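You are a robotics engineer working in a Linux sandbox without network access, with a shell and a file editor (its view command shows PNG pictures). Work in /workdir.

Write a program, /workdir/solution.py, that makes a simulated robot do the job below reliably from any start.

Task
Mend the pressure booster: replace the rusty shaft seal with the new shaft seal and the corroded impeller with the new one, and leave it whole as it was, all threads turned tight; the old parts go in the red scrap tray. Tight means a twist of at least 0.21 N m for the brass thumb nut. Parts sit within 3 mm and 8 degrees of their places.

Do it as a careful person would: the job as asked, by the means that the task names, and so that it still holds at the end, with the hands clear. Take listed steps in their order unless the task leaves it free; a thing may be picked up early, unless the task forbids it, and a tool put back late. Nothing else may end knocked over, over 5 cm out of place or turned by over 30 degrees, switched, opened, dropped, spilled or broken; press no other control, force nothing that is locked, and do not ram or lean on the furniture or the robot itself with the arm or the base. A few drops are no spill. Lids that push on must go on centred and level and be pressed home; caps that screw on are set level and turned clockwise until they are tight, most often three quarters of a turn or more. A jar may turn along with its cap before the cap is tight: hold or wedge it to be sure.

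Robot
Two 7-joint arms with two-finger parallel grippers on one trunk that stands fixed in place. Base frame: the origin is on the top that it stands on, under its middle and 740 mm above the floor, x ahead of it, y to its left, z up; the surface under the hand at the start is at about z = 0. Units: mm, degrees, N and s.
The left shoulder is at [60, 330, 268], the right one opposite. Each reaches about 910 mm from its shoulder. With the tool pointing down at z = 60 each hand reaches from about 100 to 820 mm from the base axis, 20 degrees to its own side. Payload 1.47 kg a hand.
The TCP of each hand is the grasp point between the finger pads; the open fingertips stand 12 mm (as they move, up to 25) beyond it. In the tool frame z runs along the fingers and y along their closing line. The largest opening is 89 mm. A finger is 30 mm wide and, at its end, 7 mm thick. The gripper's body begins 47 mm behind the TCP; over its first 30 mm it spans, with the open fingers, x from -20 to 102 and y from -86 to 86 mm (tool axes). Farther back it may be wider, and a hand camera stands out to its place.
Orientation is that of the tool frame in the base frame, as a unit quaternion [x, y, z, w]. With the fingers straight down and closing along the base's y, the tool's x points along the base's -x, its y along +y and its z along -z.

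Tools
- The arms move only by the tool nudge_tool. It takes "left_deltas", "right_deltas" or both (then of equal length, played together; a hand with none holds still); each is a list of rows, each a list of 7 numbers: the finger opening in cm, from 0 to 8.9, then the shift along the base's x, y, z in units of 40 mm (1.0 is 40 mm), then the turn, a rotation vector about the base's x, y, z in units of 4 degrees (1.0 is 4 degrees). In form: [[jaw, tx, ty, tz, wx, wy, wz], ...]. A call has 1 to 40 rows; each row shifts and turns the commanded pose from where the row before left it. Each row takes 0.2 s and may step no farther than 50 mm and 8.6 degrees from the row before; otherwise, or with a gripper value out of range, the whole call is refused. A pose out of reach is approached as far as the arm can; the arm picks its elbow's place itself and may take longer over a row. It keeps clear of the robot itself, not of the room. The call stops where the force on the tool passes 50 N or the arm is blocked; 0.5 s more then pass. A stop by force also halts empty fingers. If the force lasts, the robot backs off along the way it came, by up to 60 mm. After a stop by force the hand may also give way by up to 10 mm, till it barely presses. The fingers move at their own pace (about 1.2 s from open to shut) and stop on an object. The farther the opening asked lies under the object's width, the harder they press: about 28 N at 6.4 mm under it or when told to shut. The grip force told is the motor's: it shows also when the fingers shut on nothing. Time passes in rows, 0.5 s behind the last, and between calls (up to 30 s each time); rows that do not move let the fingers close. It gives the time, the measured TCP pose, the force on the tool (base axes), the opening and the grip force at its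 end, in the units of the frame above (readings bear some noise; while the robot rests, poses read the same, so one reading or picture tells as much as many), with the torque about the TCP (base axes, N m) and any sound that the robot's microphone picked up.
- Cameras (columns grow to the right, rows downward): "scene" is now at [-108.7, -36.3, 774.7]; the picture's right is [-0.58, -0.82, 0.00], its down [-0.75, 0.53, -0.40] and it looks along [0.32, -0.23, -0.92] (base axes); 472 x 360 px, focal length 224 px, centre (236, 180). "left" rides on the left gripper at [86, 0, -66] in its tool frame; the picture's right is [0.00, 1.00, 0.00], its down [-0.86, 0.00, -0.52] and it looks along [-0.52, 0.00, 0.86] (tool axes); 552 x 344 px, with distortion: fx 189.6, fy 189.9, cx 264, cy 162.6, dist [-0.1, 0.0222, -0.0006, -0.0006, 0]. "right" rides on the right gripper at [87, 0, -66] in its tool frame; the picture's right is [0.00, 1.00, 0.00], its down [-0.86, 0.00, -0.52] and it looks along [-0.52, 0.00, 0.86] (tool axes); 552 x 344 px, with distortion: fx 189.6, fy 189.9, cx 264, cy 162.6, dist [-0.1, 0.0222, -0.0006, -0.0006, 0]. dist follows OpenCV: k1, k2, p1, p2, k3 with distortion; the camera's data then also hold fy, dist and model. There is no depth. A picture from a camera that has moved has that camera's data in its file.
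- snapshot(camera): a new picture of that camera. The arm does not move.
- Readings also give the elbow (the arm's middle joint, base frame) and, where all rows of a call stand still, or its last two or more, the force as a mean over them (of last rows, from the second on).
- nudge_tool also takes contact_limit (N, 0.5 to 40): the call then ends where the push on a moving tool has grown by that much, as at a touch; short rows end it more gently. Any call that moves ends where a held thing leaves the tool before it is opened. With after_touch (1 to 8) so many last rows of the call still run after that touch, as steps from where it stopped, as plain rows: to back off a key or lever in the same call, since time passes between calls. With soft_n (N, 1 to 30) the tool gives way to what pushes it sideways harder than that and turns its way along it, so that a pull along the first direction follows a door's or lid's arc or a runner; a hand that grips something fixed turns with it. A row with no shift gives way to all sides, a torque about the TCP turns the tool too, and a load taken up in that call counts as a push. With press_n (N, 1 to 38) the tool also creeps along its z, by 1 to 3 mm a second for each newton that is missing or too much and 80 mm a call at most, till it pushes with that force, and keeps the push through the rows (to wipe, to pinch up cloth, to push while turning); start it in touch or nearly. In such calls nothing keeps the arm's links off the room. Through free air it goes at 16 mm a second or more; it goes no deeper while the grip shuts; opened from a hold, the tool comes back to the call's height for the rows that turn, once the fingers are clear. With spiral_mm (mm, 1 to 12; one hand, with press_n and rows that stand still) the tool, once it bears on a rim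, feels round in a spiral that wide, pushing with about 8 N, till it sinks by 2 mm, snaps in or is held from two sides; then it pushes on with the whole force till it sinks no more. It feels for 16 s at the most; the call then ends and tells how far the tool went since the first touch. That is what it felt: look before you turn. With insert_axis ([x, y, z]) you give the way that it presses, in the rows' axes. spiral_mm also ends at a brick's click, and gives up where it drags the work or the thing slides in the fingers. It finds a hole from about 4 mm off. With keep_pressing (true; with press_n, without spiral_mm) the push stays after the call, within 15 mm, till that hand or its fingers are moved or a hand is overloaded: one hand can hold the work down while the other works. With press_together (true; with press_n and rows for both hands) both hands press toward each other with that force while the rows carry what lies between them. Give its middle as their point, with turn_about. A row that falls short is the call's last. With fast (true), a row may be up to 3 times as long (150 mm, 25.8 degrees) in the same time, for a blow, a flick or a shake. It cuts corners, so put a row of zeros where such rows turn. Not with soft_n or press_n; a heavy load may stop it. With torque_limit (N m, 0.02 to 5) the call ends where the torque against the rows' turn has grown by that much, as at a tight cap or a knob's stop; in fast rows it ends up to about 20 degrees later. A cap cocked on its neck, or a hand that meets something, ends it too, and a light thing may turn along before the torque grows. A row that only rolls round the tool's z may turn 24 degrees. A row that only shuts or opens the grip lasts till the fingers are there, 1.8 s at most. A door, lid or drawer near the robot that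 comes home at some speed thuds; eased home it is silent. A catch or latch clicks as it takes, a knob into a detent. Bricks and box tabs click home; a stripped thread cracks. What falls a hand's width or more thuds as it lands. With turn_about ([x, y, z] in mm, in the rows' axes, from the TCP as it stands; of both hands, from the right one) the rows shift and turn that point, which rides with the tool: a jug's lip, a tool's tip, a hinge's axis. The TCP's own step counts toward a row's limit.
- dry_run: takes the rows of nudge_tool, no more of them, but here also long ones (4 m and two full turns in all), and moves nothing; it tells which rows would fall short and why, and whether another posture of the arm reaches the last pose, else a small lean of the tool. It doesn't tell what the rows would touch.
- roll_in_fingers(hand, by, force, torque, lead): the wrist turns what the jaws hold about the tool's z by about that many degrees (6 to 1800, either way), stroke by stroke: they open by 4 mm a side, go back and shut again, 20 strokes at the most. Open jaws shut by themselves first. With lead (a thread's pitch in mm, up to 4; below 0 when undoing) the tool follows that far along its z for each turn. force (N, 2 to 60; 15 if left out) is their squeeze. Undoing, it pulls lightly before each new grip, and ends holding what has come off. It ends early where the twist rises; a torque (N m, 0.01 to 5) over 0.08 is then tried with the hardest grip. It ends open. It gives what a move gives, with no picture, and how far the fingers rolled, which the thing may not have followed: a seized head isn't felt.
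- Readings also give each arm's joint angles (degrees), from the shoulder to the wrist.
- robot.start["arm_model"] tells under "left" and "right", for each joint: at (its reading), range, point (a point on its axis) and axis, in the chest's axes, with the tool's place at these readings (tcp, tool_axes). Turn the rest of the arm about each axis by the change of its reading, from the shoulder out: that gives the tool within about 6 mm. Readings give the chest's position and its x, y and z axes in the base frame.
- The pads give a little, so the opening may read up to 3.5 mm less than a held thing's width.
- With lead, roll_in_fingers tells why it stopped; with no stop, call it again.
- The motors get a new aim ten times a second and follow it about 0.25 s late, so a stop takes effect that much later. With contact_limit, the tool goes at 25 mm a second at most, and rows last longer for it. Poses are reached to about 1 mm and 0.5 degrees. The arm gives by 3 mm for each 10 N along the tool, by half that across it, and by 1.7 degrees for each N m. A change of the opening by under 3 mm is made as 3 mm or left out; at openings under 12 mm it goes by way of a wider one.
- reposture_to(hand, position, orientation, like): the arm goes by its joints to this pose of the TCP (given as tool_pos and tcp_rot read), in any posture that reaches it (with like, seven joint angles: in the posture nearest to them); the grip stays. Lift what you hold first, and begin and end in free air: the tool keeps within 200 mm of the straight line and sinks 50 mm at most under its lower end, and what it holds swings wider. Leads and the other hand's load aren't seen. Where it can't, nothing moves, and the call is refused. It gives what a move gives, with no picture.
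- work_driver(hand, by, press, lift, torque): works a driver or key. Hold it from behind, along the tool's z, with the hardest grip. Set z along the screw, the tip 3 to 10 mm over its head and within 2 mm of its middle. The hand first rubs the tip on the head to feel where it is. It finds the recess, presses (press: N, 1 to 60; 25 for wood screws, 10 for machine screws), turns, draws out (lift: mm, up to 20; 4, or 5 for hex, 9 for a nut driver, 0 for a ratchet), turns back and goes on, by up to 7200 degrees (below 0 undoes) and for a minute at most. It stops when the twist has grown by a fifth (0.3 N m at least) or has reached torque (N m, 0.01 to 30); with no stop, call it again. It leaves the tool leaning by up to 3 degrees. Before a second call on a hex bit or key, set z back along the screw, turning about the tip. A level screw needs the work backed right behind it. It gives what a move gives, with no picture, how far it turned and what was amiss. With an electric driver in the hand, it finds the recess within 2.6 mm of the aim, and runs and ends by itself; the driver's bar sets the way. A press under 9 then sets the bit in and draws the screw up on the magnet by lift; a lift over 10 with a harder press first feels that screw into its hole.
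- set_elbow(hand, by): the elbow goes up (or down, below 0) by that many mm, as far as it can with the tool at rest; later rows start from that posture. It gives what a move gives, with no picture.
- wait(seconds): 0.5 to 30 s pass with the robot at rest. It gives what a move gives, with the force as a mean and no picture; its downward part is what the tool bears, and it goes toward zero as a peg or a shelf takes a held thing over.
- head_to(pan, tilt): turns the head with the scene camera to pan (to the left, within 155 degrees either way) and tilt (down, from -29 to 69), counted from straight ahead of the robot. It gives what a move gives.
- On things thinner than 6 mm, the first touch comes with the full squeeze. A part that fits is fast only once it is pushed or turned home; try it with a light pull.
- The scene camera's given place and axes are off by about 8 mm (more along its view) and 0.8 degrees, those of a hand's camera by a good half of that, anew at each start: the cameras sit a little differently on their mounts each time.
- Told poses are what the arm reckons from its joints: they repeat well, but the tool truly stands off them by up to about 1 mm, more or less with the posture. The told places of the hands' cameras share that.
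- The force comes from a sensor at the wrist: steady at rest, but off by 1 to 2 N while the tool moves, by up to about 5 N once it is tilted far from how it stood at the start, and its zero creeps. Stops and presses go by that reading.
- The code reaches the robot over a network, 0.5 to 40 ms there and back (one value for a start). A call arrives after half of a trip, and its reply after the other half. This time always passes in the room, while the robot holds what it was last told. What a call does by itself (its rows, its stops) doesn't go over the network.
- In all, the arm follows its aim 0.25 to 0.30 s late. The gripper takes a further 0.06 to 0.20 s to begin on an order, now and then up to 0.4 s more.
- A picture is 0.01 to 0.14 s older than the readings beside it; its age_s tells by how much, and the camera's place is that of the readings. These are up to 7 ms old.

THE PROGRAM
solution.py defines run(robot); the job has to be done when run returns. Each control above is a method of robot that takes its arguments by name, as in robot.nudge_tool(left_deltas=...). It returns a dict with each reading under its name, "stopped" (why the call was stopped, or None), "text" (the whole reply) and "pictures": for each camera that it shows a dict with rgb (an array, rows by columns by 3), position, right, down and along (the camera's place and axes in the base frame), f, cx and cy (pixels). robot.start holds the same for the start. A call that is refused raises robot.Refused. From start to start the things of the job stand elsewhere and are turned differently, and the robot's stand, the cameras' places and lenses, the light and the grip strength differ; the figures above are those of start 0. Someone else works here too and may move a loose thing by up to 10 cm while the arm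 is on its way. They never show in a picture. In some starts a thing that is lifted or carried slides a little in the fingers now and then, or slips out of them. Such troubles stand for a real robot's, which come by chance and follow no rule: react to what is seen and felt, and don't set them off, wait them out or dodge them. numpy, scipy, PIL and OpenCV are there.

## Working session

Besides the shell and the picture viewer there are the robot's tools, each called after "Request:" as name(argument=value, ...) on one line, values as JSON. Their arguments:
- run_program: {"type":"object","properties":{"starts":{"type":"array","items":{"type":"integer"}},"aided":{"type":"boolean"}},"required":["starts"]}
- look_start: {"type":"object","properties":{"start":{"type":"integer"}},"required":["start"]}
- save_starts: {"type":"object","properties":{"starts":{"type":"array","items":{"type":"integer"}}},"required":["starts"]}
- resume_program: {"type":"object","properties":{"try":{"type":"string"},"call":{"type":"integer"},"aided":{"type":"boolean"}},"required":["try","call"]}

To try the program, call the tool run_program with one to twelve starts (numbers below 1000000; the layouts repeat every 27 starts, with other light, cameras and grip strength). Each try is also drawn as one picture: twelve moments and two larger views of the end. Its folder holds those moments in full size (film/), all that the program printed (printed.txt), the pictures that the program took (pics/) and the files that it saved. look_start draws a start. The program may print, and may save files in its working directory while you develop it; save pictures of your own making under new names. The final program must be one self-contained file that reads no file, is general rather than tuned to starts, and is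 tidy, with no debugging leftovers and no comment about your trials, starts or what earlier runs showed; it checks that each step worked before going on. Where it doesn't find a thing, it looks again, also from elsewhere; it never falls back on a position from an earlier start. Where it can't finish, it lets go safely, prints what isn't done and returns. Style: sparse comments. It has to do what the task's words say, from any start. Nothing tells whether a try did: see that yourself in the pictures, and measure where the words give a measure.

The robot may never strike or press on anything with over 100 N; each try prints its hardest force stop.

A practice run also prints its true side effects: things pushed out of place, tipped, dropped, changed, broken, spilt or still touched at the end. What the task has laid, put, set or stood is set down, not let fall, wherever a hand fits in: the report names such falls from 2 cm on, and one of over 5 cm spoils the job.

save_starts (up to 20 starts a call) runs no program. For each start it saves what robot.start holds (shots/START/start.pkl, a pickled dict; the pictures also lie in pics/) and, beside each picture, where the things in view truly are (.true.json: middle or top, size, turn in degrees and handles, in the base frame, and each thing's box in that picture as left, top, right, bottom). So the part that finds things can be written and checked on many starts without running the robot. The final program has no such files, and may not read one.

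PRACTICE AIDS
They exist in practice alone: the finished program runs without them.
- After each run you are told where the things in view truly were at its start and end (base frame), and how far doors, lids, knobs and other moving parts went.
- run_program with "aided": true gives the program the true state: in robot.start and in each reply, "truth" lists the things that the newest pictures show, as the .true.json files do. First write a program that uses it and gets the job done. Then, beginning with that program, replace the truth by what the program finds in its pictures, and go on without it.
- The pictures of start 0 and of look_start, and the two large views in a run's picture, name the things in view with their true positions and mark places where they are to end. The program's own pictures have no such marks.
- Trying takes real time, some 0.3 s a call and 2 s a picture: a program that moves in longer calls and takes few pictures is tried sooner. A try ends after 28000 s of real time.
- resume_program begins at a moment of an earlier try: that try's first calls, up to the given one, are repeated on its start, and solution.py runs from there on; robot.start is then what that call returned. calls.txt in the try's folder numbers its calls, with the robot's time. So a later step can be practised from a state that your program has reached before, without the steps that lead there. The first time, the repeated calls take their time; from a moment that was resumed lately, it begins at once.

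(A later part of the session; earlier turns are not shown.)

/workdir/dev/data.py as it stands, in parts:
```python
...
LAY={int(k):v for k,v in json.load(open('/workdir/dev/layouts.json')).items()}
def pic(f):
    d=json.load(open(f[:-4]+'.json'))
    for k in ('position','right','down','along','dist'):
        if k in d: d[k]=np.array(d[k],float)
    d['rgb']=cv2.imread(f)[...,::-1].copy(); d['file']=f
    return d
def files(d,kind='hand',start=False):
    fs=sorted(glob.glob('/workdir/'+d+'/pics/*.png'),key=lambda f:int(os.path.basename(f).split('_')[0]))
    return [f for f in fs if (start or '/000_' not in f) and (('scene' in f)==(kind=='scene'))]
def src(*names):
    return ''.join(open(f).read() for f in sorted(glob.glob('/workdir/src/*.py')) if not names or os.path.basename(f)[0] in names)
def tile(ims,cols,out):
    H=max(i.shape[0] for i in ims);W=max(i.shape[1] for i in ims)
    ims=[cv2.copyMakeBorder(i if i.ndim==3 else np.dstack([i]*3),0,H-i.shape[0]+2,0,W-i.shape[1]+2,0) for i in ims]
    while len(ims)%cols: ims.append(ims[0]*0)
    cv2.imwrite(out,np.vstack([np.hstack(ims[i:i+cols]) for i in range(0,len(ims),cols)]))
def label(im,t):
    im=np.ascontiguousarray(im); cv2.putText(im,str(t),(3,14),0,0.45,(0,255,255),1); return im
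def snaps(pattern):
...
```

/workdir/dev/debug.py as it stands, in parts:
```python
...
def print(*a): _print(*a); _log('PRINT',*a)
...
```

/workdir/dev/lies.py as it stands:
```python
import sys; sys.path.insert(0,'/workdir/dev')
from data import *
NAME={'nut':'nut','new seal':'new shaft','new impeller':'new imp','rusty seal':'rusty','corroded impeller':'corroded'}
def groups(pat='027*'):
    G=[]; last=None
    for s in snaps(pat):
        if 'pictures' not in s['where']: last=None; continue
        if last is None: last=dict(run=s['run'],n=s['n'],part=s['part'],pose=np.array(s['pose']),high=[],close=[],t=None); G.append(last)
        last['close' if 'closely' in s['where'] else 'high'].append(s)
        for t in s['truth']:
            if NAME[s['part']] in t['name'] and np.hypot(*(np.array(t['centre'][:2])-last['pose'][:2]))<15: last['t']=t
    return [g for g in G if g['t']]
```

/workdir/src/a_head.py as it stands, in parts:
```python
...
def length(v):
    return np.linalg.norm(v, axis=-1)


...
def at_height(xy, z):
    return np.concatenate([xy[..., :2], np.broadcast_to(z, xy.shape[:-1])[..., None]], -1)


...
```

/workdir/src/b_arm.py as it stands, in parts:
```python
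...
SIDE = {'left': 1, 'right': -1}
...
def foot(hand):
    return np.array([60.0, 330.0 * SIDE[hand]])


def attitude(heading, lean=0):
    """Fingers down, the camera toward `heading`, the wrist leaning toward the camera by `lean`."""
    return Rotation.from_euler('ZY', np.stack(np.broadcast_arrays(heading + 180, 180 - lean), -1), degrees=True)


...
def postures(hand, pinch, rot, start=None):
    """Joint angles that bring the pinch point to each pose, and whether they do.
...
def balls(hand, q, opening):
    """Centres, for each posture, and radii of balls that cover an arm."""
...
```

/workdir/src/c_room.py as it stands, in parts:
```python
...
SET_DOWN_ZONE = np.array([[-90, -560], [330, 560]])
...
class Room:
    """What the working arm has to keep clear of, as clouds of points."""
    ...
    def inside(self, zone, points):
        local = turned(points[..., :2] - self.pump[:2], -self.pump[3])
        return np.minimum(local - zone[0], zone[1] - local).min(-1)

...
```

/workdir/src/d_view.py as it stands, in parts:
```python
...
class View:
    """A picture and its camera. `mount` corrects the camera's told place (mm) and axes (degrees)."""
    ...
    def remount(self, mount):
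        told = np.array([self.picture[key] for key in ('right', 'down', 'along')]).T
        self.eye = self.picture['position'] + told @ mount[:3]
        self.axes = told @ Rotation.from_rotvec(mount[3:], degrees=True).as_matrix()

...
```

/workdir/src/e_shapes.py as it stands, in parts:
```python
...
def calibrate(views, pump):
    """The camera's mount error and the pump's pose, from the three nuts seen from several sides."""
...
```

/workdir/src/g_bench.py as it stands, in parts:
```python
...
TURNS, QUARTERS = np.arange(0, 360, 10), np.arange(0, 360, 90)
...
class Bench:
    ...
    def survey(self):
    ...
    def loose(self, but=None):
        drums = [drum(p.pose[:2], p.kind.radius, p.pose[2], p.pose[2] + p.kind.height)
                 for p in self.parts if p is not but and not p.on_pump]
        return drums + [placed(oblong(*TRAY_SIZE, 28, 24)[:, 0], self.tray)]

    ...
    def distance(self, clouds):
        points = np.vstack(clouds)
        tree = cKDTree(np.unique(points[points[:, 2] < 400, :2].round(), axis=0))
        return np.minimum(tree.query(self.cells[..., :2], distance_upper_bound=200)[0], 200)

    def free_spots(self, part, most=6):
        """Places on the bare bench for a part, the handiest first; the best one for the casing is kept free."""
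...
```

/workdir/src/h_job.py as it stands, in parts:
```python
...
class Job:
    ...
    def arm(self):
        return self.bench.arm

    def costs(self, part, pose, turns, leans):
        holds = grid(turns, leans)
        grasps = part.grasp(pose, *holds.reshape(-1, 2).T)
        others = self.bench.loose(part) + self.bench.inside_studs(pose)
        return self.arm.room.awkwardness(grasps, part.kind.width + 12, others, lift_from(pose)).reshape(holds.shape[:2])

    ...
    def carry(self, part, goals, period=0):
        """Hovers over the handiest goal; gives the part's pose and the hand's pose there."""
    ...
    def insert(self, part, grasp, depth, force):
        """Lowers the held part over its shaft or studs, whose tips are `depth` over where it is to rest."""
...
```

```bash
cd /workdir && ./lg 028_start116 1 32 170 | grep -v '#' ; cat dev/show.py; python3 dev/show.py 028_start116:50,52,54,56
```

```text
1 attempt.survey.find_pump.park.travel.swing_to 2.1 [389.7 -330.5 499.7] F [0.3 0.1 0.1] Tz -0.01 gap 88.8
2 survey.find_pump 3.6 [336.4 317.7 362.2] F [0.0 0.1 0.0] Tz 0.00 gap 39.7
3 attempt.survey.find_pump.swing_to 5.7 [142.2 83.6 368.5] F [0.4 0.1 0.0] Tz 0.00 gap 39.7
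4 attempt.survey.find_pump.look SNAP
5 attempt.survey.find_pump.swing_to 9.0 [150.9 101.9 283.6] F [0.3 0.2 -0.2] Tz 0.00 gap 39.7
6 attempt.survey.find_pump.look SNAP
7 attempt.survey.find_pump.swing_to 11.7 [123.9 93.4 284.2] F [0.4 0.1 -0.3] Tz 0.00 gap 39.7
8 attempt.survey.find_pump.look SNAP
9 attempt.survey.find_pump.swing_to 14.2 [142.2 84.3 369.5] F [0.1 -0.1 -0.2] Tz 0.00 gap 39.7
10 attempt.survey.find_pump.look SNAP
 > search 1 12 1.85 [210.5 70.5 164.0 -1.0]
 > search 1 12 1.92 [120.4 125.7 164.0 -1.0]
 > search 1 12 1.90 [120.4 14.8 164.0 0.0]
 > search 1 12 1.78 [219.5 82.0 164.0 -1.0]
 > search 1 12 1.82 [128.9 136.7 164.0 -1.0]
 > search 1 12 1.94 [128.4 26.8 164.0 1.0]
 > search 1 12 1.92 [207.5 89.0 164.0 -1.0]
 > search 1 12 1.87 [116.9 144.2 164.0 1.0]
 > search 1 12 1.93 [116.4 33.8 164.0 -1.0]
 > search 1 12 1.92 [200.0 78.0 164.0 0.0]
 > search 1 12 1.88 [109.4 133.7 164.0 1.0]
 > search 1 12 1.62 [108.9 23.8 164.0 -1.0]
 > calibrate [6.0 -5.0 -3.2 -0.1 0.4 -0.1] [147.3 80.0 0.0 0.2]
11 attempt.survey.look_round.look_from.travel.swing_to 16.9 [169.6 -130.6 369.2] F [0.3 0.1 -0.2] Tz 0.00 gap 39.7
12 attempt.survey.look_round.look_from.look SNAP
13 attempt.survey.look_round.look_from.travel.swing_to 21.1 [230.6 -130.0 369.1] F [-0.1 0.1 0.2] Tz 0.01 gap 39.7
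14 attempt.survey.look_round.look_from.look SNAP
15 attempt.survey.look_round.look_from.travel.swing_to 24.8 [309.9 99.9 369.2] F [0.2 -0.1 -0.1] Tz 0.00 gap 39.7
16 attempt.survey.look_round.look_from.look SNAP
17 attempt.survey.look_round.look_from.travel.swing_to 26.7 [299.6 400.5 368.9] F [0.0 -0.3 -0.3] Tz 0.00 gap 39.7
18 attempt.survey.look_round.look_from.look SNAP
19 attempt.survey.look_round.look_from.travel.swing_to 28.5 [199.9 540.7 368.8] F [0.2 0.1 -0.1] Tz 0.00 gap 39.7
20 attempt.survey.look_round.look_from.look SNAP
21 attempt.survey.look_round.look_from.travel.swing_to 30.2 [29.5 559.7 369.2] F [0.2 0.1 0.1] Tz 0.00 gap 39.7
22 attempt.survey.look_round.look_from.look SNAP
 > search 10 600 1.99 [183.3 -145.0 0.0 12.0] 1.99 [183.3 -145.0 0.0 12.0]
 > search 10 500 1.66 [238.5 323.7 0.0 158.0] 0.87 [242.3 340.0 0.0 177.0]
 > see new impeller True [238.5 323.7 0.0 158.0]
 > search 10 500 1.80 [274.1 149.4 0.0 -1.0] 1.32 [-295.9 -106.3 0.0 0.0]
 > see new seal True [274.1 149.4 0.0 -1.0]
 > search 10 500 1.58 [367.3 220.0 0.0 356.0] 1.58 [365.3 218.0 0.0 355.0]
23 take_off.unscrew 44.6 [29.9 559.9 369.1] F [0.4 0.2 0.1] Tz 0.01 gap 35.7
24 attempt.take_off.unscrew.reach_stud.hover.travel.swing_to 48.6 [208.9 79.8 368.8] F [0.3 0.0 0.2] Tz 0.01 gap 35.7
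 > reach_stud [209.3 80.2 171.5] -59.1 0 270.0
28 unscrew.settle 50.3 [209.8 80.4 220.3] F [-0.3 0.6 0.5] Tz 0.01 gap 35.7
29 take_off.unscrew 51.6 [209.6 81.0 190.1] F [0.2 0.4 0.4] Tz 0.00 gap 35.7
30 feel_nut.swivel 53.5 [209.4 80.1 191.3] F [0.1 2.4 0.8] Tz -0.01 gap 27.3
31 unscrew.feel_nut 54.7 [209.4 80.1 191.3] F [0.3 0.1 0.1] Tz 0.00 gap 35.9
32 feel_nut.swivel 57.0 [209.8 79.9 190.1] F [3.0 0.1 0.2] Tz -0.05 gap 26.9
import sys; sys.path.insert(0,'/workdir/dev')
from data import *
ims=[]
for a in sys.argv[1:]:
    r,ns=a.split(':'); S=snaps(r)
    for n in ns.split(','):
        s=min(S,key=lambda s:abs(s['n']-int(n))); ims.append(label(cv2.imread(s['file']),f"{r} {s['n']} {s['where'][-30:]}"))
tile(ims,2,'/workdir/v/a.png')
```

View /workdir/v/a.png

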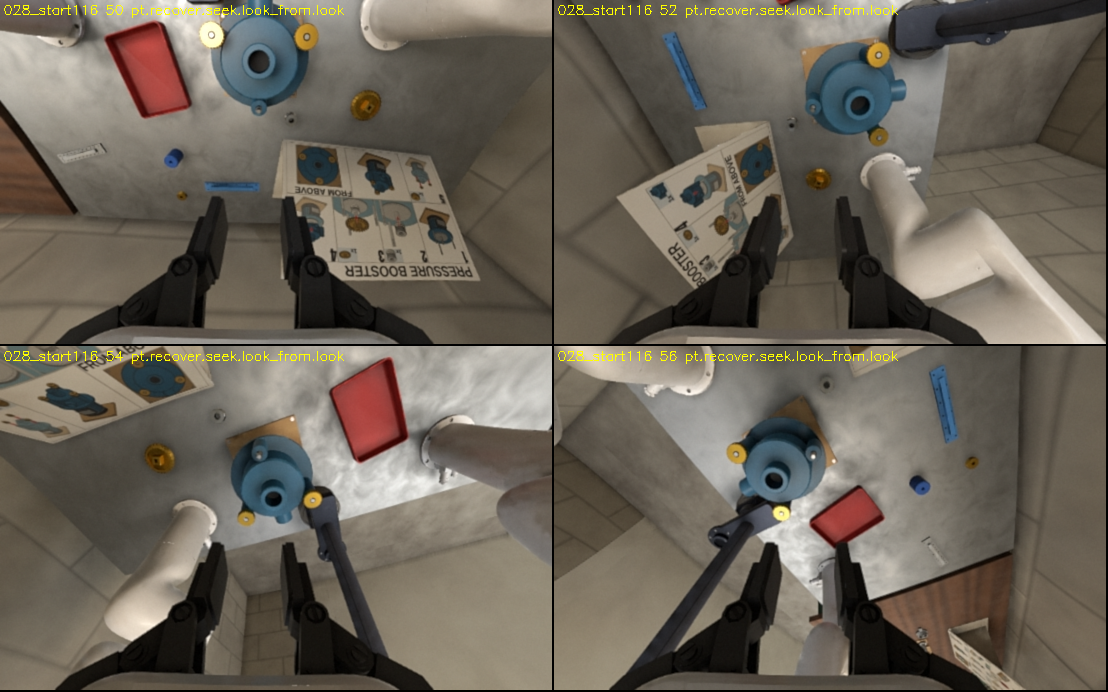

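```bash
cd /workdir && ./at 028_start73 1 8 22 170; echo ......; ./at 028_start73 3 10 48 170
```

```text
135 pick.settle 377.6 [148.4 180.2 225.8] F [-0.1 -0.1 -0.4] Tz 0.00 gap 51.1
136 take_up.pick 379.9 [148.4 179.9 193.7] F [0.2 -0.1 0.5] Tz 0.01 gap 51.1
137 pick.grip 381.2 [148.4 179.9 193.9] F [0.6 0.1 0.4] Tz 0.04 gap 38.0
138 take_up.pick 385.9 [148.0 179.8 277.7] F [0.4 0.4 -4.5] Tz 0.00 gap 38.0
 # booster casing [146 180 236] -90 0
139 pick.rise 387.5 [148.2 180.7 369.6] F [0.0 0.2 -4.5] Tz 0.00 gap 38.0
 # booster casing [147 181 328] -90 0
140 attempt.take_off.put_aside.set_down.carry.hover.travel.swing_to 391.3 [63.5 589.2 368.6] F [0.1 0.3 -4.3] Tz 0.01 gap 38.0
 # booster casing [64 588 327] 51 1
142 attempt.take_off.put_aside.set_down.slide.look SNAP
 > slide casing -0.5 -0.5
143 put_aside.set_down 393.7 [65.0 589.8 134.0] F [0.3 0.3 0.0] Tz 0.00 gap 0.0 heard: thud STOP9 the held thing left the tool
 # booster casing [41 474 40] 81 0
PRINT While taking the casing off: the casing slipped out of the fingers.
144 recover.let_go 395.2 [64.9 589.8 133.7] F [0.4 0.3 0.0] Tz 0.00 gap 35.9
145 let_go.rise 397.6 [65.1 589.2 369.6] F [-0.2 0.0 -0.5] Tz 0.01 gap 35.9
146 attempt.recover.seek.look_from.travel.swing_to 400.7 [47.8 600.0 368.5] F [-0.2 0.2 0.1] Tz 0.00 gap 35.9
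147 attempt.recover.seek.look_from.look SNAP
148 attempt.recover.seek.look_from.travel.swing_to 403.1 [52.0 574.3 368.9] F [-0.1 0.2 -0.5] Tz 0.00 gap 35.9
149 attempt.recover.seek.look_from.look SNAP
150 attempt.recover.seek.look_from.travel.swing_to 405.6 [77.6 574.0 368.3] F [-0.2 0.1 0.2] Tz 0.01 gap 35.9
151 attempt.recover.seek.look_from.look SNAP
152 attempt.recover.seek.look_from.travel.swing_to 408.0 [82.1 599.5 368.4] F [-0.1 -0.1 -0.1] Tz 0.01 gap 35.9
153 attempt.recover.seek.look_from.look SNAP
 > search 4 600 1.81 [40.5 472.4 0.0 171.0] 1.15 [53.0 497.4 0.0 63.0]
 > search 4 72 0.17 [147.3 251.1 115.0 291.0] 0.07 [101.0 254.8 115.0 198.0]
 > search 4 52 0.86 [36.7 534.0 52.0 88.0] 0.70 [62.9 544.7 52.0 91.0]
 > search 4 3
 > search 4 3
 > search 4 3
 > search 4 3
 > search 4 3
 > search 4 3
 > search 4 3
 > search 4 3
 > search 4 3
 > search 4 3
 > search 4 3
 > search 4 3
 > search 4 3
 > search 4 3
 > search 4 3
 > search 4 3
154 attempt.recover.seek.examine.look_closely.hover.travel.swing_to 424.6 [40.8 472.3 368.5] F [-0.6 0.1 0.4] Tz 0.01 gap 35.9
156 examine.look_closely 426.5 [40.4 472.3 189.3] F [-0.3 -0.5 -0.1] Tz 0.00 gap 35.9
157 attempt.recover.seek.examine.look_closely.look SNAP
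158 hover.rise 428.5 [39.5 472.5 369.2] F [0.1 0.2 -0.2] Tz 0.01 gap 35.9
159 attempt.recover.seek.examine.look_closely.hover.travel.swing_to 431.2 [40.5 472.5 368.5] F [0.1 0.1 0.1] Tz 0.00 gap 35.9
161 examine.look_closely 432.9 [40.6 472.5 189.1] F [-0.1 -0.2 0.3] Tz 0.01 gap 35.9
162 attempt.recover.seek.examine.look_closely.look SNAP
 # corroded impeller [148 180 149] -90 0
 # rusty shaft seal [148 180 128] -90 0
163 hover.rise 434.9 [40.4 472.1 369.5] F [0.1 0.3 -0.2] Tz 0.00 gap 35.9
164 attempt.recover.seek.examine.look_closely.hover.travel.swing_to 437.6 [40.4 472.7 369.0] F [0.1 -0.1 0.1] Tz 0.00 gap 35.9
......
315 take_up.pick 678.3 [147.9 180.7 368.8] F [0.4 0.3 -0.3] Tz 0.00 gap 50.7
316 attempt.fit.fetch_upright.fetch.put_aside.take_up.pick.approach.hover.travel.swing_to 683.1 [53.7 570.0 368.6] F [0.1 0.1 -0.2] Tz -0.01 gap 50.7
 > approach casing True (270 18)
318 take_up.pick 685.4 [45.4 495.9 139.3] F [0.8 0.1 -0.4] Tz -0.04 gap 50.7
319 attempt.fit.fetch_upright.fetch.put_aside.take_up.pick.look SNAP
 > search 1 130 1.86 [41.0 473.6 0.0 171.0] 1.23 [47.9 504.2 0.0 140.0]
 > see casing True [40.8 473.1 0.0 171.0]
320 pick.settle 686.7 [43.2 488.1 113.5] F [0.6 0.1 -0.2] Tz -0.03 gap 50.7
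321 take_up.pick 688.9 [41.2 477.8 85.0] F [0.6 -0.1 -0.1] Tz -0.04 gap 50.7
322 pick.grip 690.7 [41.3 478.2 84.9] F [0.3 -0.2 -0.1] Tz -0.01 gap 38.0
 # booster casing [42 474 40] 81 0
323 take_up.pick 691.9 [41.9 478.4 92.6] F [0.8 -0.5 -4.2] Tz -0.04 gap 38.0
 # booster casing [42 474 48] 81 0
324 pick.rise 694.8 [55.5 566.9 367.8] F [0.6 0.1 0.0] Tz -0.04 gap 19.9 heard: thud STOP11 the held thing left the tool
 # booster casing [223 698 48] 128 172
 # booster leaflet [377 492 133] -88 0
325 pick.rise 695.6 [55.7 567.1 367.6] F [0.8 0.4 -0.4] Tz -0.04 gap 0.0
 # booster casing [207 760 42] 79 138
 # booster leaflet [378 492 133] -88 0
PRINT While putting the casing back: the casing slipped out of the fingers.
326 recover.let_go 696.9 [55.7 567.1 367.5] F [0.9 0.3 -0.3] Tz -0.04 gap 35.9
 # booster casing [208 760 42] 79 137
327 attempt.recover.seek.look_from.travel.swing_to 700.0 [37.2 570.5 369.2] F [0.2 -0.1 0.1] Tz 0.01 gap 35.9
328 attempt.recover.seek.look_from.look SNAP
329 attempt.recover.seek.look_from.travel.swing_to 702.3 [41.7 545.9 369.0] F [0.3 0.4 -0.5] Tz 0.01 gap 35.9
330 attempt.recover.seek.look_from.look SNAP
331 attempt.recover.seek.look_from.travel.swing_to 704.9 [67.9 546.5 368.9] F [0.5 0.0 0.1] Tz 0.01 gap 35.9
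332 attempt.recover.seek.look_from.look SNAP
333 attempt.recover.seek.look_from.travel.swing_to 707.2 [71.4 572.0 368.8] F [0.5 0.2 0.1] Tz 0.01 gap 35.9
334 attempt.recover.seek.look_from.look SNAP
 > search 4 600 1.08 [205.5 751.2 0.0 200.0] 1.04 [228.0 752.4 0.0 276.0]
 > search 4 72 0.12 [71.0 120.4 115.0 58.0] 0.07 [91.0 137.9 115.0 56.0]
 > search 4 52 0.15 [12.8 508.0 52.0 48.0] 0.14 [14.7 550.5 52.0 47.0]
 > search 4 3
 > search 4 3
 > search 4 3
 > search 4 3
 > search 4 3
 > search 4 3
 > search 4 3
 > search 4 3
 > search 4 3
 > search 4 3
 > search 4 3
 > search 4 3
 > search 4 3
 > search 4 3
 > search 4 3
 > search 4 3
335 attempt.recover.seek.examine.look_closely.hover.travel.swing_to 722.3 [205.2 751.4 368.9] F [-0.1 0.3 0.1] Tz 0.01 gap 35.9
337 examine.look_closely 724.7 [205.2 751.7 144.2] F [0.1 -0.4 3.2] Tz 0.02 gap 35.9 STOP10 the force on the tool passed its limit at 50 N (the readings are from after th
PRINT While putting the casing back: the arm STOP10 the force on the tool passed its limit at 50 N (the readings are from after the stop).
338 recover.let_go 725.6 [205.2 751.6 144.0] F [0.0 0.2 -0.2] Tz 0.01 gap 44.1
339 let_go.rise 727.8 [205.3 751.4 369.1] F [0.6 0.4 -0.8] Tz 0.01 gap 44.1
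340 attempt.recover.seek.look_from.travel.swing_to 729.4 [37.3 570.6 368.8] F [-0.2 0.6 0.2] Tz 0.01 gap 44.1
341 attempt.recover.seek.look_from.look SNAP
342 attempt.recover.seek.look_from.travel.swing_to 731.8 [42.2 545.8 368.9] F [-0.1 0.6 -0.1] Tz 0.01 gap 44.1
343 attempt.recover.seek.look_from.look SNAP
344 attempt.recover.seek.look_from.travel.swing_to 734.3 [68.0 546.4 369.2] F [0.5 0.3 0.1] Tz 0.01 gap 44.1
345 attempt.recover.seek.look_from.look SNAP
346 attempt.recover.seek.look_from.travel.swing_to 736.7 [72.1 572.0 368.9] F [0.5 0.0 0.3] Tz 0.01 gap 44.1
347 attempt.recover.seek.look_from.look SNAP
 > search 4 600 1.10 [201.8 757.4 0.0 248.0] 1.02 [220.5 747.4 0.0 269.0]
 > search 4 72 0.11 [156.0 257.3 115.0 302.0] 0.11 [79.1 122.9 115.0 44.0]
 > search 4 52 0.15 [9.7 508.7 52.0 305.0] 0.14 [10.9 555.5 52.0 59.0]
 > search 4 3
 > search 4 3
 > search 4 3
 > search 4 3
 > search 4 3
 > search 4 3
 > search 4 3
 > search 4 3
 > search 4 3
 > search 4 3
 > search 4 3
 > search 4 3
 > search 4 3
 > search 4 3
 > search 4 3
 > search 4 3
348 attempt.recover.seek.examine.look_closely.hover.travel.swing_to 751.8 [201.6 757.9 369.0] F [0.5 0.1 0.2] Tz 0.01 gap 44.1
350 examine.look_closely 754.3 [201.1 758.4 79.6] F [-0.1 0.5 0.1] Tz 0.00 gap 44.5
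 # booster casing [247 776 43] 63 168
351 attempt.recover.seek.examine.look_closely.look SNAP
352 hover.rise 757.1 [201.7 758.7 368.2] F [0.3 0.1 -0.5] Tz 0.01 gap 44.1
 # booster casing [241 769 40] 63 180
353 attempt.recover.seek.examine.look_closely.hover.travel.swing_to 760.4 [128.7 512.2 369.3] F [0.1 0.4 0.0] Tz 0.01 gap 44.1
354 attempt.recover.seek.examine.look_closely.hover.travel.swing_to 761.2 [121.4 515.1 369.0] F [0.5 0.1 -0.1] Tz 0.01 gap 44.1
355 attempt.recover.seek.examine.look_closely.hover.travel.swing_to 763.0 [201.6 757.6 369.0] F [0.5 0.2 -0.2] Tz 0.02 gap 44.1
357 examine.look_closely 765.5 [201.5 759.8 83.5] F [-0.4 -0.1 7.2] Tz 0.02 gap 45.6
 # booster casing [252 781 43] 69 149
358 attempt.recover.seek.examine.look_closely.look SNAP
 # booster casing [252 781 43] 70 149
359 hover.rise 768.3 [199.8 756.6 363.6] F [0.2 0.2 -0.8] Tz 0.02 gap 44.1
 # booster casing [246 786 42] 72 143
360 attempt.recover.seek.examine.look_closely.hover.travel.swing_to 770.0 [148.7 502.8 369.1] F [1.0 0.1 -0.1] Tz 0.01 gap 44.1
361 attempt.recover.seek.examine.look_closely.hover.travel.swing_to 770.9 [120.8 514.8 368.9] F [0.3 0.3 -0.4] Tz 0.01 gap 44.1
362 attempt.recover.seek.examine.look_closely.hover.travel.swing_to 773.0 [202.0 757.9 369.2] F [0.4 -0.1 -0.9] Tz 0.01 gap 44.1
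364 examine.look_closely 775.5 [201.4 757.9 79.4] F [0.3 0.3 -0.1] Tz 0.01 gap 44.1
365 attempt.recover.seek.examine.look_closely.look SNAP
 > match 3 360 0.79 [219.3 772.4 0.0 202.0]
366 hover.rise 778.9 [201.7 757.1 369.4] F [0.3 0.0 -0.1] Tz 0.00 gap 44.1
367 attempt.recover.seek.examine.look_closely.hover.travel.swing_to 781.0 [144.5 504.8 369.2] F [0.2 0.5 -0.1] Tz 0.01 gap 44.1
368 attempt.recover.seek.examine.look_closely.hover.travel.swing_to 781.8 [129.3 512.2 368.8] F [0.6 0.4 0.0] Tz 0.01 gap 44.1
369 attempt.recover.seek.examine.look_closely.hover.travel.swing_to 785.1 [220.8 747.4 369.2] F [0.7 0.1 0.2] Tz 0.01 gap 44.1
371 examine.look_closely 787.8 [220.4 747.3 78.9] F [0.4 0.0 -0.3] Tz -0.01 gap 44.1
 # booster casing [263 776 42] 59 137
372 attempt.recover.seek.examine.look_closely.look SNAP
373 hover.rise 790.6 [220.3 748.2 368.5] F [0.1 0.6 -0.5] Tz 0.01 gap 44.1
 # booster casing [262 775 42] 57 137
```

```bash
cd /workdir && cat dev/slips.py | head -40; python3 dev/slips.py 'runs/0*' 2>&1 | cut -c1-210 | tail -70; python3 dev/slips.py '0*' 2>&1 | cut -c1-210 | tail -70
```

```text
import sys,re,glob
for f in sorted(glob.glob('/workdir/runs/'+sys.argv[1]+'/log.txt')):
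    L=open(f).read().split('\n')
    for i,l in enumerate(L):
        m=re.search('the (\w+ )?(\w+) slipped',l)
        if l.startswith('PRINT') and m:
            c=[k for k in range(i) if re.match(r'\d+ .*gap',L[k])][-2:]
            def sh(x): 
                g=re.match(r'(\d+) (\S+) \S+ (\[.*?\])',x); r=re.search(r'row \d+',x); return f"{g[1]} {'.'.join(g[2].split('.')[-3:-1])} {g[3]} {r[0] if r else ''}"
            t=[x.strip() for x in L[c[1]:i+30] if x.strip().startswith('#') and m[2] in x]
            print(f.split('/')[3][4:],'|',sh(L[c[0]]),'|',sh(L[c[1]]),'|',*t[:2])
/workdir/dev/slips.py:5: SyntaxWarning: invalid escape sequence '\w'
  m=re.search('the (\w+ )?(\w+) slipped',l)
/workdir/dev/slips.py:5: SyntaxWarning: invalid escape sequence '\w'
  m=re.search('the (\w+ )?(\w+) slipped',l)
start54 | 101 carry.hover [184.1, 190.3, 368.4]  | 104 unscrew.set_down [183.9, 189.5, 41.5] row 11 |
start58 | 107 unscrew.rise [179.9, 176.4, 369.1]  | 108 hover.travel [207.2, -190.4, 368.5]  | # brass thumb nut [247, -220, 8] 158 180
start58 | 405 unscrew.rise [180.2, 175.6, 369.0]  | 406 hover.travel [237.1, -30.3, 388.7]  | # brass thumb nut [70, -92, 36] 35 21 # brass thumb nut [21, -103, 8] 173 180
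start58 | 425 put_aside.pick [26.1, -103.0, 36.3]  | 426 pick.rise [48.2, -107.7, 160.8] row 6 | # brass thumb nut [28, -106, 8] -162 180
start69 | 146 pick.grip [152.2, -80.0, 172.6]  | 147 fetch.pick [153.9, -80.0, 204.0] row 9 | # corroded impeller [152, -80, 149] 91 0
start69 | 249 fetch.pick [-142.9, -627.9, 43.1]  | 250 pick.rise [-142.6, -628.8, 368.3] row 12 | # new impeller [-143, -629, 14] 82 5 # new impeller [-142, -629, 10] 82 0
start73 | 117 unscrew.set_down [358.3, 199.4, 72.1]  | 118 unscrew.set_down [358.3, 199.1, 40.2] row 8 | # brass thumb nut [388, 171, 8] -106 180
start73 | 283 fetch.pick [270.0, -81.3, 43.2]  | 284 pick.rise [269.9, -80.5, 161.1] row 6 | # new impeller [272, -79, 10] -63 0
start78 | 129 unscrew.touch [179.8, -126.0, 212.6]  | 130 unscrew.rise [179.6, -125.9, 318.9] row 5 | # brass thumb nut [156, -146, 172] -96 180 # brass thumb nut [156, -147, 172] -96 180
start116 | 117 tip_over.grip [250.8, 633.9, 30.6]  | 118 tipping.tip_over [248.2, 635.7, 51.5] row 5 | # brass thumb nut [240, 636, 13] -90 90
start83 | 310 dropping.pick [328.5, 89.5, 42.8]  | 311 pick.rise [328.4, 90.5, 146.3] row 5 | # new impeller [328, 95, 10] 157 0
start88 | 175 tip_over.grip [310.0, -480.4, 32.0]  | 176 tipping.tip_over [307.5, -482.4, 53.0] row 5 | # brass thumb nut [306, -486, 15] 153 115 # brass thumb nut [321, -479, 8] 164 180
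start88 | 199 pick.rise [217.2, -92.6, 369.3]  | 200 hover.travel [276.0, -123.8, 370.2]  | # new shaft seal [43, -70, 16] -92 150 # new shaft seal [30, -63, 11] -49 180
start88 | 219 dropping.pick [112.8, 11.8, 45.4]  | 220 pick.rise [185.4, 11.2, 267.6] row 10 | # new impeller [169, 11, 10] 2 0
start116 | 45 unscrew.touch [210.0, 79.8, 212.7]  | 46 unscrew.rise [209.8, 80.3, 283.7] row 3 | # brass thumb nut [358, -22, 33] 160 45 # brass thumb nut [516, -152, 8] 5 0
start71 | 253 fetch.pick [255.4, 327.2, 44.7]  | 254 pick.rise [258.5, 329.3, 64.7] row 2 |
start71 | 376 fetch.pick [244.9, 30.3, 36.7]  | 377 pick.rise [255.0, 10.2, 166.4] row 6 |
start71 | 455 fetch.pick [126.0, 606.5, 37.7]  | 456 pick.rise [132.6, 625.3, 153.4] row 6 |
start73 | 140 hover.travel [63.5, 589.2, 368.6]  | 143 put_aside.set_down [65.0, 589.8, 134.0] row 9 | # booster casing [41, 474, 40] 81 0
start73 | 324 pick.rise [55.5, 566.9, 367.8] row 11 | 325 pick.rise [55.7, 567.1, 367.6]  | # booster casing [207, 760, 42] 79 138 # booster casing [208, 760, 42] 79 137
start78 | 173 pick.rise [151.5, -179.9, 288.6]  | 174 hover.travel [171.6, -112.8, 328.4]  | # rusty shaft seal [128, -9, 14] -166 90 # rusty shaft seal [138, -6, 13] -166 90
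```

```bash
cd /workdir && cat dev/plan_test.py; cat dev/data.py; cat dev/ed.py
```

```text
import sys,time; sys.path.insert(0,'/workdir/dev')
from data import *
exec(src())
class FA:
    def can_go(s,*a): return True
    def hover(s,p,l=0): s.last=p; return True
def setup(k):
    L=LAY[k]; j=Job(None); b=j.bench; b.pump=np.r_[L['pump'][:2],0,180*(k in(3,4,15,24))]
    near,far=sorted(SIDE,key=lambda h:length(foot(h)-b.pump[:2]))
    q=postures(far,at_height(foot(far)+[330,0],480),attitude(-90*SIDE[far]))[0]
    b.arm=FA(); b.arm.hand=near; b.arm.room=Room(near,b.pump,balls(far,q,89))
    b.tray=np.r_[L['tray'][:2],0,L['tray'][-1]+90]
    b.seal=Part('seal',SEALS,SEAL,None,1,np.r_[L['seal'][:2],0,0]); b.imp=Part('imp',IMPELLERS,IMPELLER,None,1,np.r_[L['imp'][:2],0,L['imp'][-1]])
    b.oi=Part('oi',IMPELLERS,IMPELLER,None,1,b.seat(139)); b.os=Part('os',SEALS,SEAL,None,1,b.seat(117))
    b.studs=[np.r_[x,0] for x in placed(at_height(STUDS,NUT_SEAT),b.pump)]
    lf=np.r_[L['leaf'][:2]-60*direction(L['leaf'][2]+90),0,L['leaf'][2]+90]
    b.arm.room.fixed.append(placed(np.vstack([on_leaflet(block((-64,-212,0),(265,212,0))),block((-32,-212,0),(165,212,0))]),lf))
    b.parts=[b.seal,b.imp,b.oi,b.os]; return j,b
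if __name__=='__main__':
  for k in map(int,sys.argv[1:]) if sys.argv[1:] else range(27):
    j,b=setup(k); out=[]; t=time.time()
    def cl(p,pose): return int(b.arm.room.clearance(b.arm.last,p.kind.width+12,b.loose(p),lift_from(pose))[0])
    for p in (b.oi,b.os):
        if j.approach(p,b.tray_spots(p),0,LEANS): p.pose,g=j.carry(p,b.tray_spots(p)); out.append(f'{p.name} {p.hold[1]}/{cl(p,p.pose)}')
        else: out.append(p.name+' NO')
    for p,z in((b.seal,117),(b.imp,139)):
        if j.approach(p,[b.seat(z)+[0,0,0,90]],p.shapes[-1].period,(0,10)): out.append(f'{p.name} {p.hold[1]}/{cl(p,p.pose)}')
        elif j.approach(p,[np.r_[300,y*SIDE[b.arm.hand],0,0] for y in (0,250)],0,LEANS): out.append(f'{p.name} via {p.hold[1]}/{cl(p,p.pose)}')
        else: out.append(p.name+' NO')
        p.pose=b.seat(z)
    nut=Part('nut',NUTS,NUT,None,1)
    out.append(' '.join('%d/%d'%(m.lean,a) for m,a in [j.reach_stud(j.strokes(nut,x)) for x in b.studs]))
    print(k,*out,'%.0fs'%(time.time()-t),sep=' | ')
import json,glob,cv2,numpy as np,os
LAY={int(k):v for k,v in json.load(open('/workdir/dev/layouts.json')).items()}
def pic(f):
    d=json.load(open(f[:-4]+'.json'))
    for k in ('position','right','down','along','dist'):
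        if k in d: d[k]=np.array(d[k],float)
    d['rgb']=cv2.imread(f)[...,::-1].copy(); d['file']=f
    return d
def files(d,kind='hand',start=False):
    fs=sorted(glob.glob('/workdir/'+d+'/pics/*.png'),key=lambda f:int(os.path.basename(f).split('_')[0]))
    return [f for f in fs if (start or '/000_' not in f) and (('scene' in f)==(kind=='scene'))]
def src(*names):
    return ''.join(open(f).read() for f in sorted(glob.glob('/workdir/src/*.py')) if not names or os.path.basename(f)[0] in names)
def tile(ims,cols,out):
    H=max(i.shape[0] for i in ims);W=max(i.shape[1] for i in ims)
    ims=[cv2.copyMakeBorder(i if i.ndim==3 else np.dstack([i]*3),0,H-i.shape[0]+2,0,W-i.shape[1]+2,0) for i in ims]
    while len(ims)%cols: ims.append(ims[0]*0)
    cv2.imwrite(out,np.vstack([np.hstack(ims[i:i+cols]) for i in range(0,len(ims),cols)]))
def label(im,t):
    im=np.ascontiguousarray(im); cv2.putText(im,str(t),(3,14),0,0.45,(0,255,255),1); return im
def snaps(pattern):
    out=[]
    for d in sorted(glob.glob('/workdir/runs/'+pattern)):
        if not os.path.exists(d+'/snaps.jsonl'): continue
        S=[json.loads(l) for l in open(d+'/snaps.jsonl')]
        fs=[f for f in sorted(glob.glob(d+'/pics/*.png'),key=lambda f:int(os.path.basename(f).split('_')[0])) if '/000_' not in f]
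        if len(fs)!=len(S): print('count differs',d,len(fs),len(S))
        for s,f in zip(S,fs): s['file']=f; s['run']=os.path.basename(d); out.append(s)
    return out
import glob
def rep(old,new,n=1):
    hits=[f for f in glob.glob('/workdir/src/*.py') if old in open(f).read()]
    assert len(hits)==1,(old,hits)
    s=open(hits[0]).read(); assert s.count(old)==n,(old,s.count(old))
    open(hits[0],'w').write(s.replace(old,new))
def fn(name,new):
    "replace a function or method by name"
    import re
    for f in glob.glob('/workdir/src/*.py'):
        s=open(f).read(); m=re.search(r'^( *)def '+name+r'\(',s,re.M)
        if not m: continue
        ind=len(m.group(1)); lines=s[m.start():].split('\n'); k=1
        while k<len(lines) and (not lines[k].strip() or len(lines[k])-len(lines[k].lstrip())>ind): k+=1
        while not lines[k-1].strip(): k-=1
        old='\n'.join(lines[:k]); rest=s[m.start()+len(old):]
        open(f,'w').write(s[:m.start()]+new.strip('\n')+(rest if new else rest.lstrip('\n'))); return
    raise KeyError(name)
```

```bash
cd /workdir && grep -n "match\|> seek\|PRINT" runs/028_start116/log.txt | cut -c1-100 | awk '{ if ($0 ~ /match/) { if ($6>1.05) print } else print }' | head -40; echo; grep "match\|> seek\|PRINT\|holds_inv\|tipping_place \[" runs/028_start71/log.txt | cut -c1-120; grep "#.*nut" runs/028_start71/log.txt | grep ", 172\]" | tail -8;  echo; grep "match\|> seek" runs/028_start73/log.txt | cut -c1-120 | head -20; grep "match\|> seek" runs/028_start{78,83,81}/log.txt
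```

```text
86:PRINT While taking the nuts off: the nut slipped out of the fingers.
192:    > match 3 0 1.14 [238.3, 300.3, 0.0, 6.0]
193:    > match 3 360 1.24 [236.3, 300.3, 0.0, 268.0]
246:PRINT While taking the nuts off: the nut was not found.
385:    > match 3 360 1.17 [238.2, 296.2, 0.0, 270.0]
406:PRINT While taking the nuts off: the nut was not found.
510:    > match 3 0 1.16 [236.8, 300.4, 0.0, -2.0]
511:    > match 3 360 1.32 [222.8, 301.4, 0.0, 228.0]
512:    > seek nut [222.8, 301.4, 0.0, 228.0] True
599:PRINT While taking the nuts off: there is no room to put the nut.
602:PRINT While taking the nuts off: there is no room to put the nut.
605:PRINT While taking the nuts off: there is no room to put the nut.
608:PRINT While taking the nuts off: there is no room to put the nut.
615:PRINT Not done: taking the nuts off and all that follows it.

PRINT While fitting the new impeller: the new impeller slipped out of the fingers.
    > match 3 180 1.84 [251.4, 326.5, 0.0, 126.0]
    > seek new impeller [251.4, 326.5, 0.0, 126.0] False
PRINT While screwing the nuts on: the nut slipped out of the fingers.
    > match 3 0 1.80 [295.2, 25.7, 0.0, 6.0]
    > match 3 360 1.24 [295.7, 25.7, 0.0, 356.0]
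    > seek nut [295.2, 25.7, 0.0, 6.0] False
413 attempt.screw_on.fetch_upright.holds_inverted.look SNAP
    > holds_inverted True
    > tipping_place [123.2, 606.6, 0.0, 142.1]
PRINT While screwing the nuts on: the nut slipped out of the fingers.
    > match 3 0 1.84 [172.3, 610.5, 0.0, 0.0]
    > match 3 360 1.33 [170.8, 610.5, 0.0, 302.0]
    > seek nut [172.3, 610.5, 0.0, 0.0] False
493 attempt.screw_on.fetch_upright.holds_inverted.look SNAP
    > holds_inverted True
    > tipping_place [203.2, 626.6, 0.0, -20.8]
534 attempt.screw_on.fetch_upright.holds_inverted.look SNAP
    > holds_inverted False
PRINT The pressure booster is mended.
        # brass thumb nut [120, 125, 172] -141 0
        # brass thumb nut [120, 125, 172] 173 0
        # brass thumb nut [120, 125, 172] 171 0
        # brass thumb nut [120, 125, 172] 169 0
        # brass thumb nut [120, 125, 172] 167 0
        # brass thumb nut [120, 125, 172] 165 0
        # brass thumb nut [120, 125, 172] 162 0
        # brass thumb nut [120, 125, 172] 160 0

    > match 3 360 1.85 [41.0, 472.9, 0.0, 172.0]
    > seek casing [41.0, 472.9, 0.0, 172.0] False
    > match 3 0 1.91 [390.8, 75.3, 0.0, 6.0]
    > match 3 360 1.27 [393.3, 75.8, 0.0, 210.0]
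    > seek new seal [390.8, 75.3, 0.0, 6.0] False
    > match 3 360 0.79 [219.3, 772.4, 0.0, 202.0]
    > match 3 360 0.70 [237.0, 762.4, 0.0, 202.0]
    > match 3 360 0.75 [247.0, 771.4, 0.0, 198.0]
    > match 2 360 0.42 [134.0, 200.4, 10.0, 18.0]
    > match 1 360 1.30 [290.8, 795.9, 0.0, 242.0]
    > match 2 360 1.09 [305.0, 780.2, 0.0, 322.0]
    > match 2 360 0.74 [268.0, 763.9, 0.0, 280.0]
    > match 2 360 0.47 [144.5, 210.2, 10.0, 328.0]
    > match 2 360 0.41 [199.0, 193.9, 10.0, 300.0]
    > match 2 360 0.61 [193.3, 211.2, 10.0, 298.0]
    > match 2 360 0.94 [265.5, 781.4, 0.0, 2.0]
    > match 1 360 1.36 [273.3, 781.9, 0.0, 352.0]
    > seek casing [273.3, 781.9, 0.0, 352.0] False
    > match 3 360 0.33 [153.8, 181.2, 10.0, 84.0]
    > match 3 360 0.55 [122.8, 183.4, 10.0, 104.0]
runs/028_start78/log.txt:    > match 3 0 1.25 [139.6, -6.4, 0.0, 6.0]
runs/028_start78/log.txt:    > match 3 360 1.56 [138.6, -7.4, 0.0, 102.0]
runs/028_start78/log.txt:    > seek rusty seal [138.6, -7.4, 0.0, 102.0] True
runs/028_start83/log.txt:    > match 3 0 1.90 [343.3, 72.7, 0.0, 2.0]
runs/028_start83/log.txt:    > match 3 360 1.35 [344.8, 74.7, 0.0, 356.0]
runs/028_start83/log.txt:    > seek nut [343.3, 72.7, 0.0, 2.0] False
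runs/028_start81/log.txt:    > match 3 180 1.88 [156.3, 41.2, 0.0, 138.0]
runs/028_start81/log.txt:    > seek new impeller [156.3, 41.2, 0.0, 138.0] False
```

```bash
cd /workdir && cat dev/survey_test.py; cat dev/seek_test.py | head -50
```

```text
import sys; sys.path.insert(0,'/workdir/dev')
from data import *
from multiprocessing import Pool
exec(src())
def f(d):
    k=int(d.split('start')[1])%27; L=LAY[k]; out=[d[5:]]
    P=[sight_pump(View(pic(x))) for x in files(d,'scene',True)[:1]]
    if P[0] is not None and length(P[0][:2]-L['pump'][:2])>30: out.append('HEAD %s'%P[0])
    if P[0] is None: out.append('nohead')
    V=[View(pic(x)) for x in files(d)[:9]]; c=np.array([*L['pump'][:2],0,0])
    r=calibrate(V[:4],c+[8,-8,0,0])
    if not r: return out+['NOCAL'],None
    for v in V: v.remount(r[0])
    row=[length(r[1][:2]-c[:2])]
    for key,sh in (('imp',IMPELLER),):
        F=sorted(search(V,sh,c,500,5,2),key=lambda f:-f[0]); t=np.array(L[key][:2])
        row+=[max([s for s,p in F if length(p[:2]-t)<10]+[0]),max([s for s,p in F if length(p[:2]-t)>50]+[0])]
    return out,row
D=[os.path.relpath(d,'/workdir') for d in sorted(glob.glob('/workdir/runs/02[012457]*'))]
with Pool(2) as P: R=P.map(f,D)
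print([o for o,r in R if len(o)>1]); A=np.sort([r for o,r in R if r],0); np.set_printoptions(precision=2,suppress=True); print(len(A),A[:3].T,A[-4:].T)
import sys; sys.path.insert(0,'/workdir/dev')
from lies import *
from plan_test import *
from multiprocessing import Pool
np.set_printoptions(precision=0,suppress=True,linewidth=200)
def V(s): return View(pic(s['file']),np.array(s['mount']))
def f(g):
    j,b=setup(int(g['run'][9:])%27); t=np.array(g['t']['centre']); log=[]
    T=[x for s in g['high'] for x in s['truth'] if 'centre' in x and length(x['centre']-t)>10]
    def at(n,z=100): return next((np.r_[x['centre'][:2],0,0] for x in T if n in x['name'] and x['centre'][2]<z),np.r_[900.,900,0,0])
    b.casing=Part('casing',CASINGS,CASING,None,1.45,b.seat(112))
    P={'nut':Part('nut',NUTS,NUT,LYING_NUT,1.55,at('nut')),'new seal':Part('s',SEALS,SEAL,LYING_SEAL,1.5,at('new shaft')),'new impeller':Part('i',IMPELLERS,IMPELLER,None,1.1,at('new imp'))}
    b.parts=[*P.values(),b.casing]+[Part('nut',NUTS,NUT,None,1,x) for x in b.studs[1:]]
    part=P[g['part']]; part.pose=g['pose']; part.lost=True
    b.look_from=lambda p:list(map(V,g['high'])); b.look_round=lambda:[]
    def lc(part,place): log.append(place[:3]-t*[1,1,0]); return list(map(V,g['close'])) if length(place[:2]-t[:2])<40 else []
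    b.look_closely=lc; t0=time.time()
    try: b.seek(part)
    except Failed as e: log.append(e)
    return ' '.join(map(str,[g['run'][9:],g['part'],g['t']['tilt'],*log,'=>',part.lying,part.pose[:3]-t*[1,1,0],round(time.time()-t0)]))
with Pool(2) as P: print('\n'.join(P.map(f,groups())))
```

```bash
cd /workdir && cat > dev/replay.py <<'E'
"replays a run's survey offline: j=replay('028_start69')"
import sys,time; sys.path.insert(0,'/workdir/dev')
from data import *
exec(src())
np.set_printoptions(precision=0,suppress=True,linewidth=200)
class FA:
    def can_go(s,*a): return True
    def hover(s,p,l=0): s.last=p; return True
def replay(run):
    k=int(run.split('start')[1])%27; S=[s for s in snaps(run) if 'survey' in s['where'] and s['cam']!='scene']
    V=[View(pic(s['file'])) for s in S]; n=sum('find_pump' in s['where'] for s in S)
    j=Job(None); b=j.bench
    def fp():
        mount,b.pump=calibrate(V[:n],np.array([*LAY[k]['pump'][:2],0,0.]))
        for v in V: v.remount(mount)
        near,far=sorted(SIDE,key=lambda h:length(foot(h)-b.pump[:2]))
        q=postures(far,at_height(foot(far)+[330,0],480),attitude(-90*SIDE[far]))[0]
        b.arm=FA(); b.arm.hand=near; b.arm.room=Room(near,b.pump,balls(far,q,89)); return V[:n]
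    b.find_pump=fp; b.look_round=lambda:[V[n:]]
    b.head_views=lambda:[View(pic(f)) for f in files('runs/'+run,'scene',True)]
    b.survey(); return j
def draw(j,marks=()):
    b=j.bench; im=np.dstack([b.bare*120+40]*3).astype(np.uint8)
    im[b.distance(b.arm.room.fixed+b.loose())<5]=(0,0,200)
    im[b.arm.room.inside(SET_DOWN_ZONE,b.cells)<0,0]=255
    im=cv2.resize(im,None,fx=2,fy=2,interpolation=0)
    def px(p): return tuple(int(v) for v in ((p[:2]-b.cells[0,0,:2])*0.4)[::-1])
    for p,c,r in marks: cv2.circle(im,px(p),r,c,1)
    return im[::-1,::-1]
if __name__=='__main__':
    ims=[]
    for run in sys.argv[1:]:
        j=replay(run); b=j.bench; M=[]
        for part in b.nuts+[b.casing]:
            t=time.time(); F=b.free_spots(part); t=time.time()-t
            print(run,part.name,'%.1fs'%t,*[f"{s[:2]}:{j.costs(part,s,TURNS,[0]).min():.0f}" for s in F])
            part.hold=0,0
            try: part.pose=j.carry(part,F)[0]; M.append((part.pose,(0,255,0),int(part.kind.radius*.4)))
            except Failed as e: print(e)
        ims.append(label(draw(j,M),run))
    tile(ims,2,'/workdir/v/a.png')
E
python3 dev/replay.py 028_start69 028_start116 028_start73 028_start57
```

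```text
028_start69 nut 0.1s [   7. -115.]:inf [237.  45.]:0 [ 242. -215.]:inf [-108.  245.]:inf [192. 295.]:inf [167.  40.]:45
028_start69 nut 0.1s [   7. -115.]:inf [172.  40.]:48 [ 242. -215.]:inf [-108.  245.]:inf [192. 295.]:inf [  2. 110.]:inf
028_start69 nut 0.1s [   7. -115.]:inf [ 242. -215.]:inf [-108.  245.]:inf [192. 295.]:inf [  2. 110.]:inf [ 132. -535.]:inf
there is no room to put the nut
028_start69 casing 0.1s [ 242. -445.]:inf [ 192. -500.]:inf [ 132. -540.]:30 [ 242. -550.]:0 [  67. -570.]:0 [ 182. -590.]:0
028_start116 nut 0.1s [272. 230.]:16 [ 337. -220.]:inf [252. 435.]:inf [ 222. -290.]:inf [ 292. -275.]:inf [ 407. -235.]:inf
028_start116 nut 0.1s [ 337. -220.]:inf [252. 435.]:inf [ 222. -290.]:inf [ 292. -275.]:inf [ 407. -235.]:inf [207. 490.]:inf
there is no room to put the nut
028_start116 nut 0.1s [ 337. -220.]:inf [252. 435.]:inf [ 222. -290.]:inf [ 292. -275.]:inf [ 407. -235.]:inf [207. 490.]:inf
there is no room to put the nut
028_start116 casing 0.1s [342.  20.]:0 [202. 495.]:inf [142. 535.]:36 [ 72. 550.]:37 [232. 560.]:0 [172. 600.]:0
028_start73 nut 0.1s [149.  20.]:2 [219.  20.]:0 [339. 205.]:1 [289.  35.]:0 [189. -45.]:0 [389. 155.]:0
028_start73 nut 0.1s [339. 205.]:1 [149. -15.]:2 [299.  35.]:0 [389. 155.]:0 [214. -60.]:0 [374.  70.]:0
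028_start73 nut 0.1s [149. -15.]:2 [299.  35.]:0 [389. 145.]:0 [214. -60.]:0 [374.  70.]:0 [284. -35.]:0
028_start73 casing 0.1s [119. 545.]:31 [ 64. 590.]:0 [104. 650.]:0 [ 299. -150.]:0 [264. -75.]:0 [ 64. 710.]:0
028_start57 nut 0.1s [187.   0.]:0 [187. -70.]:0 [187. 505.]:inf [ 192. -210.]:2 [-218.  400.]:0 [-158.  480.]:0
028_start57 nut 0.1s [187. -75.]:0 [187. 505.]:inf [132. -30.]:21 [ 192. -210.]:2 [-218.  400.]:0 [-158.  480.]:0
028_start57 nut 0.1s [132. -35.]:14 [187. 505.]:inf [ 192. -210.]:2 [-218.  400.]:0 [-158.  480.]:0 [-33.  95.]:19
028_start57 casing 0.1s [-103.  185.]:inf [-228.  510.]:0 [187. 645.]:0 [102. 680.]:0 [ 32. 685.]:0 [-228.  580.]:0
```

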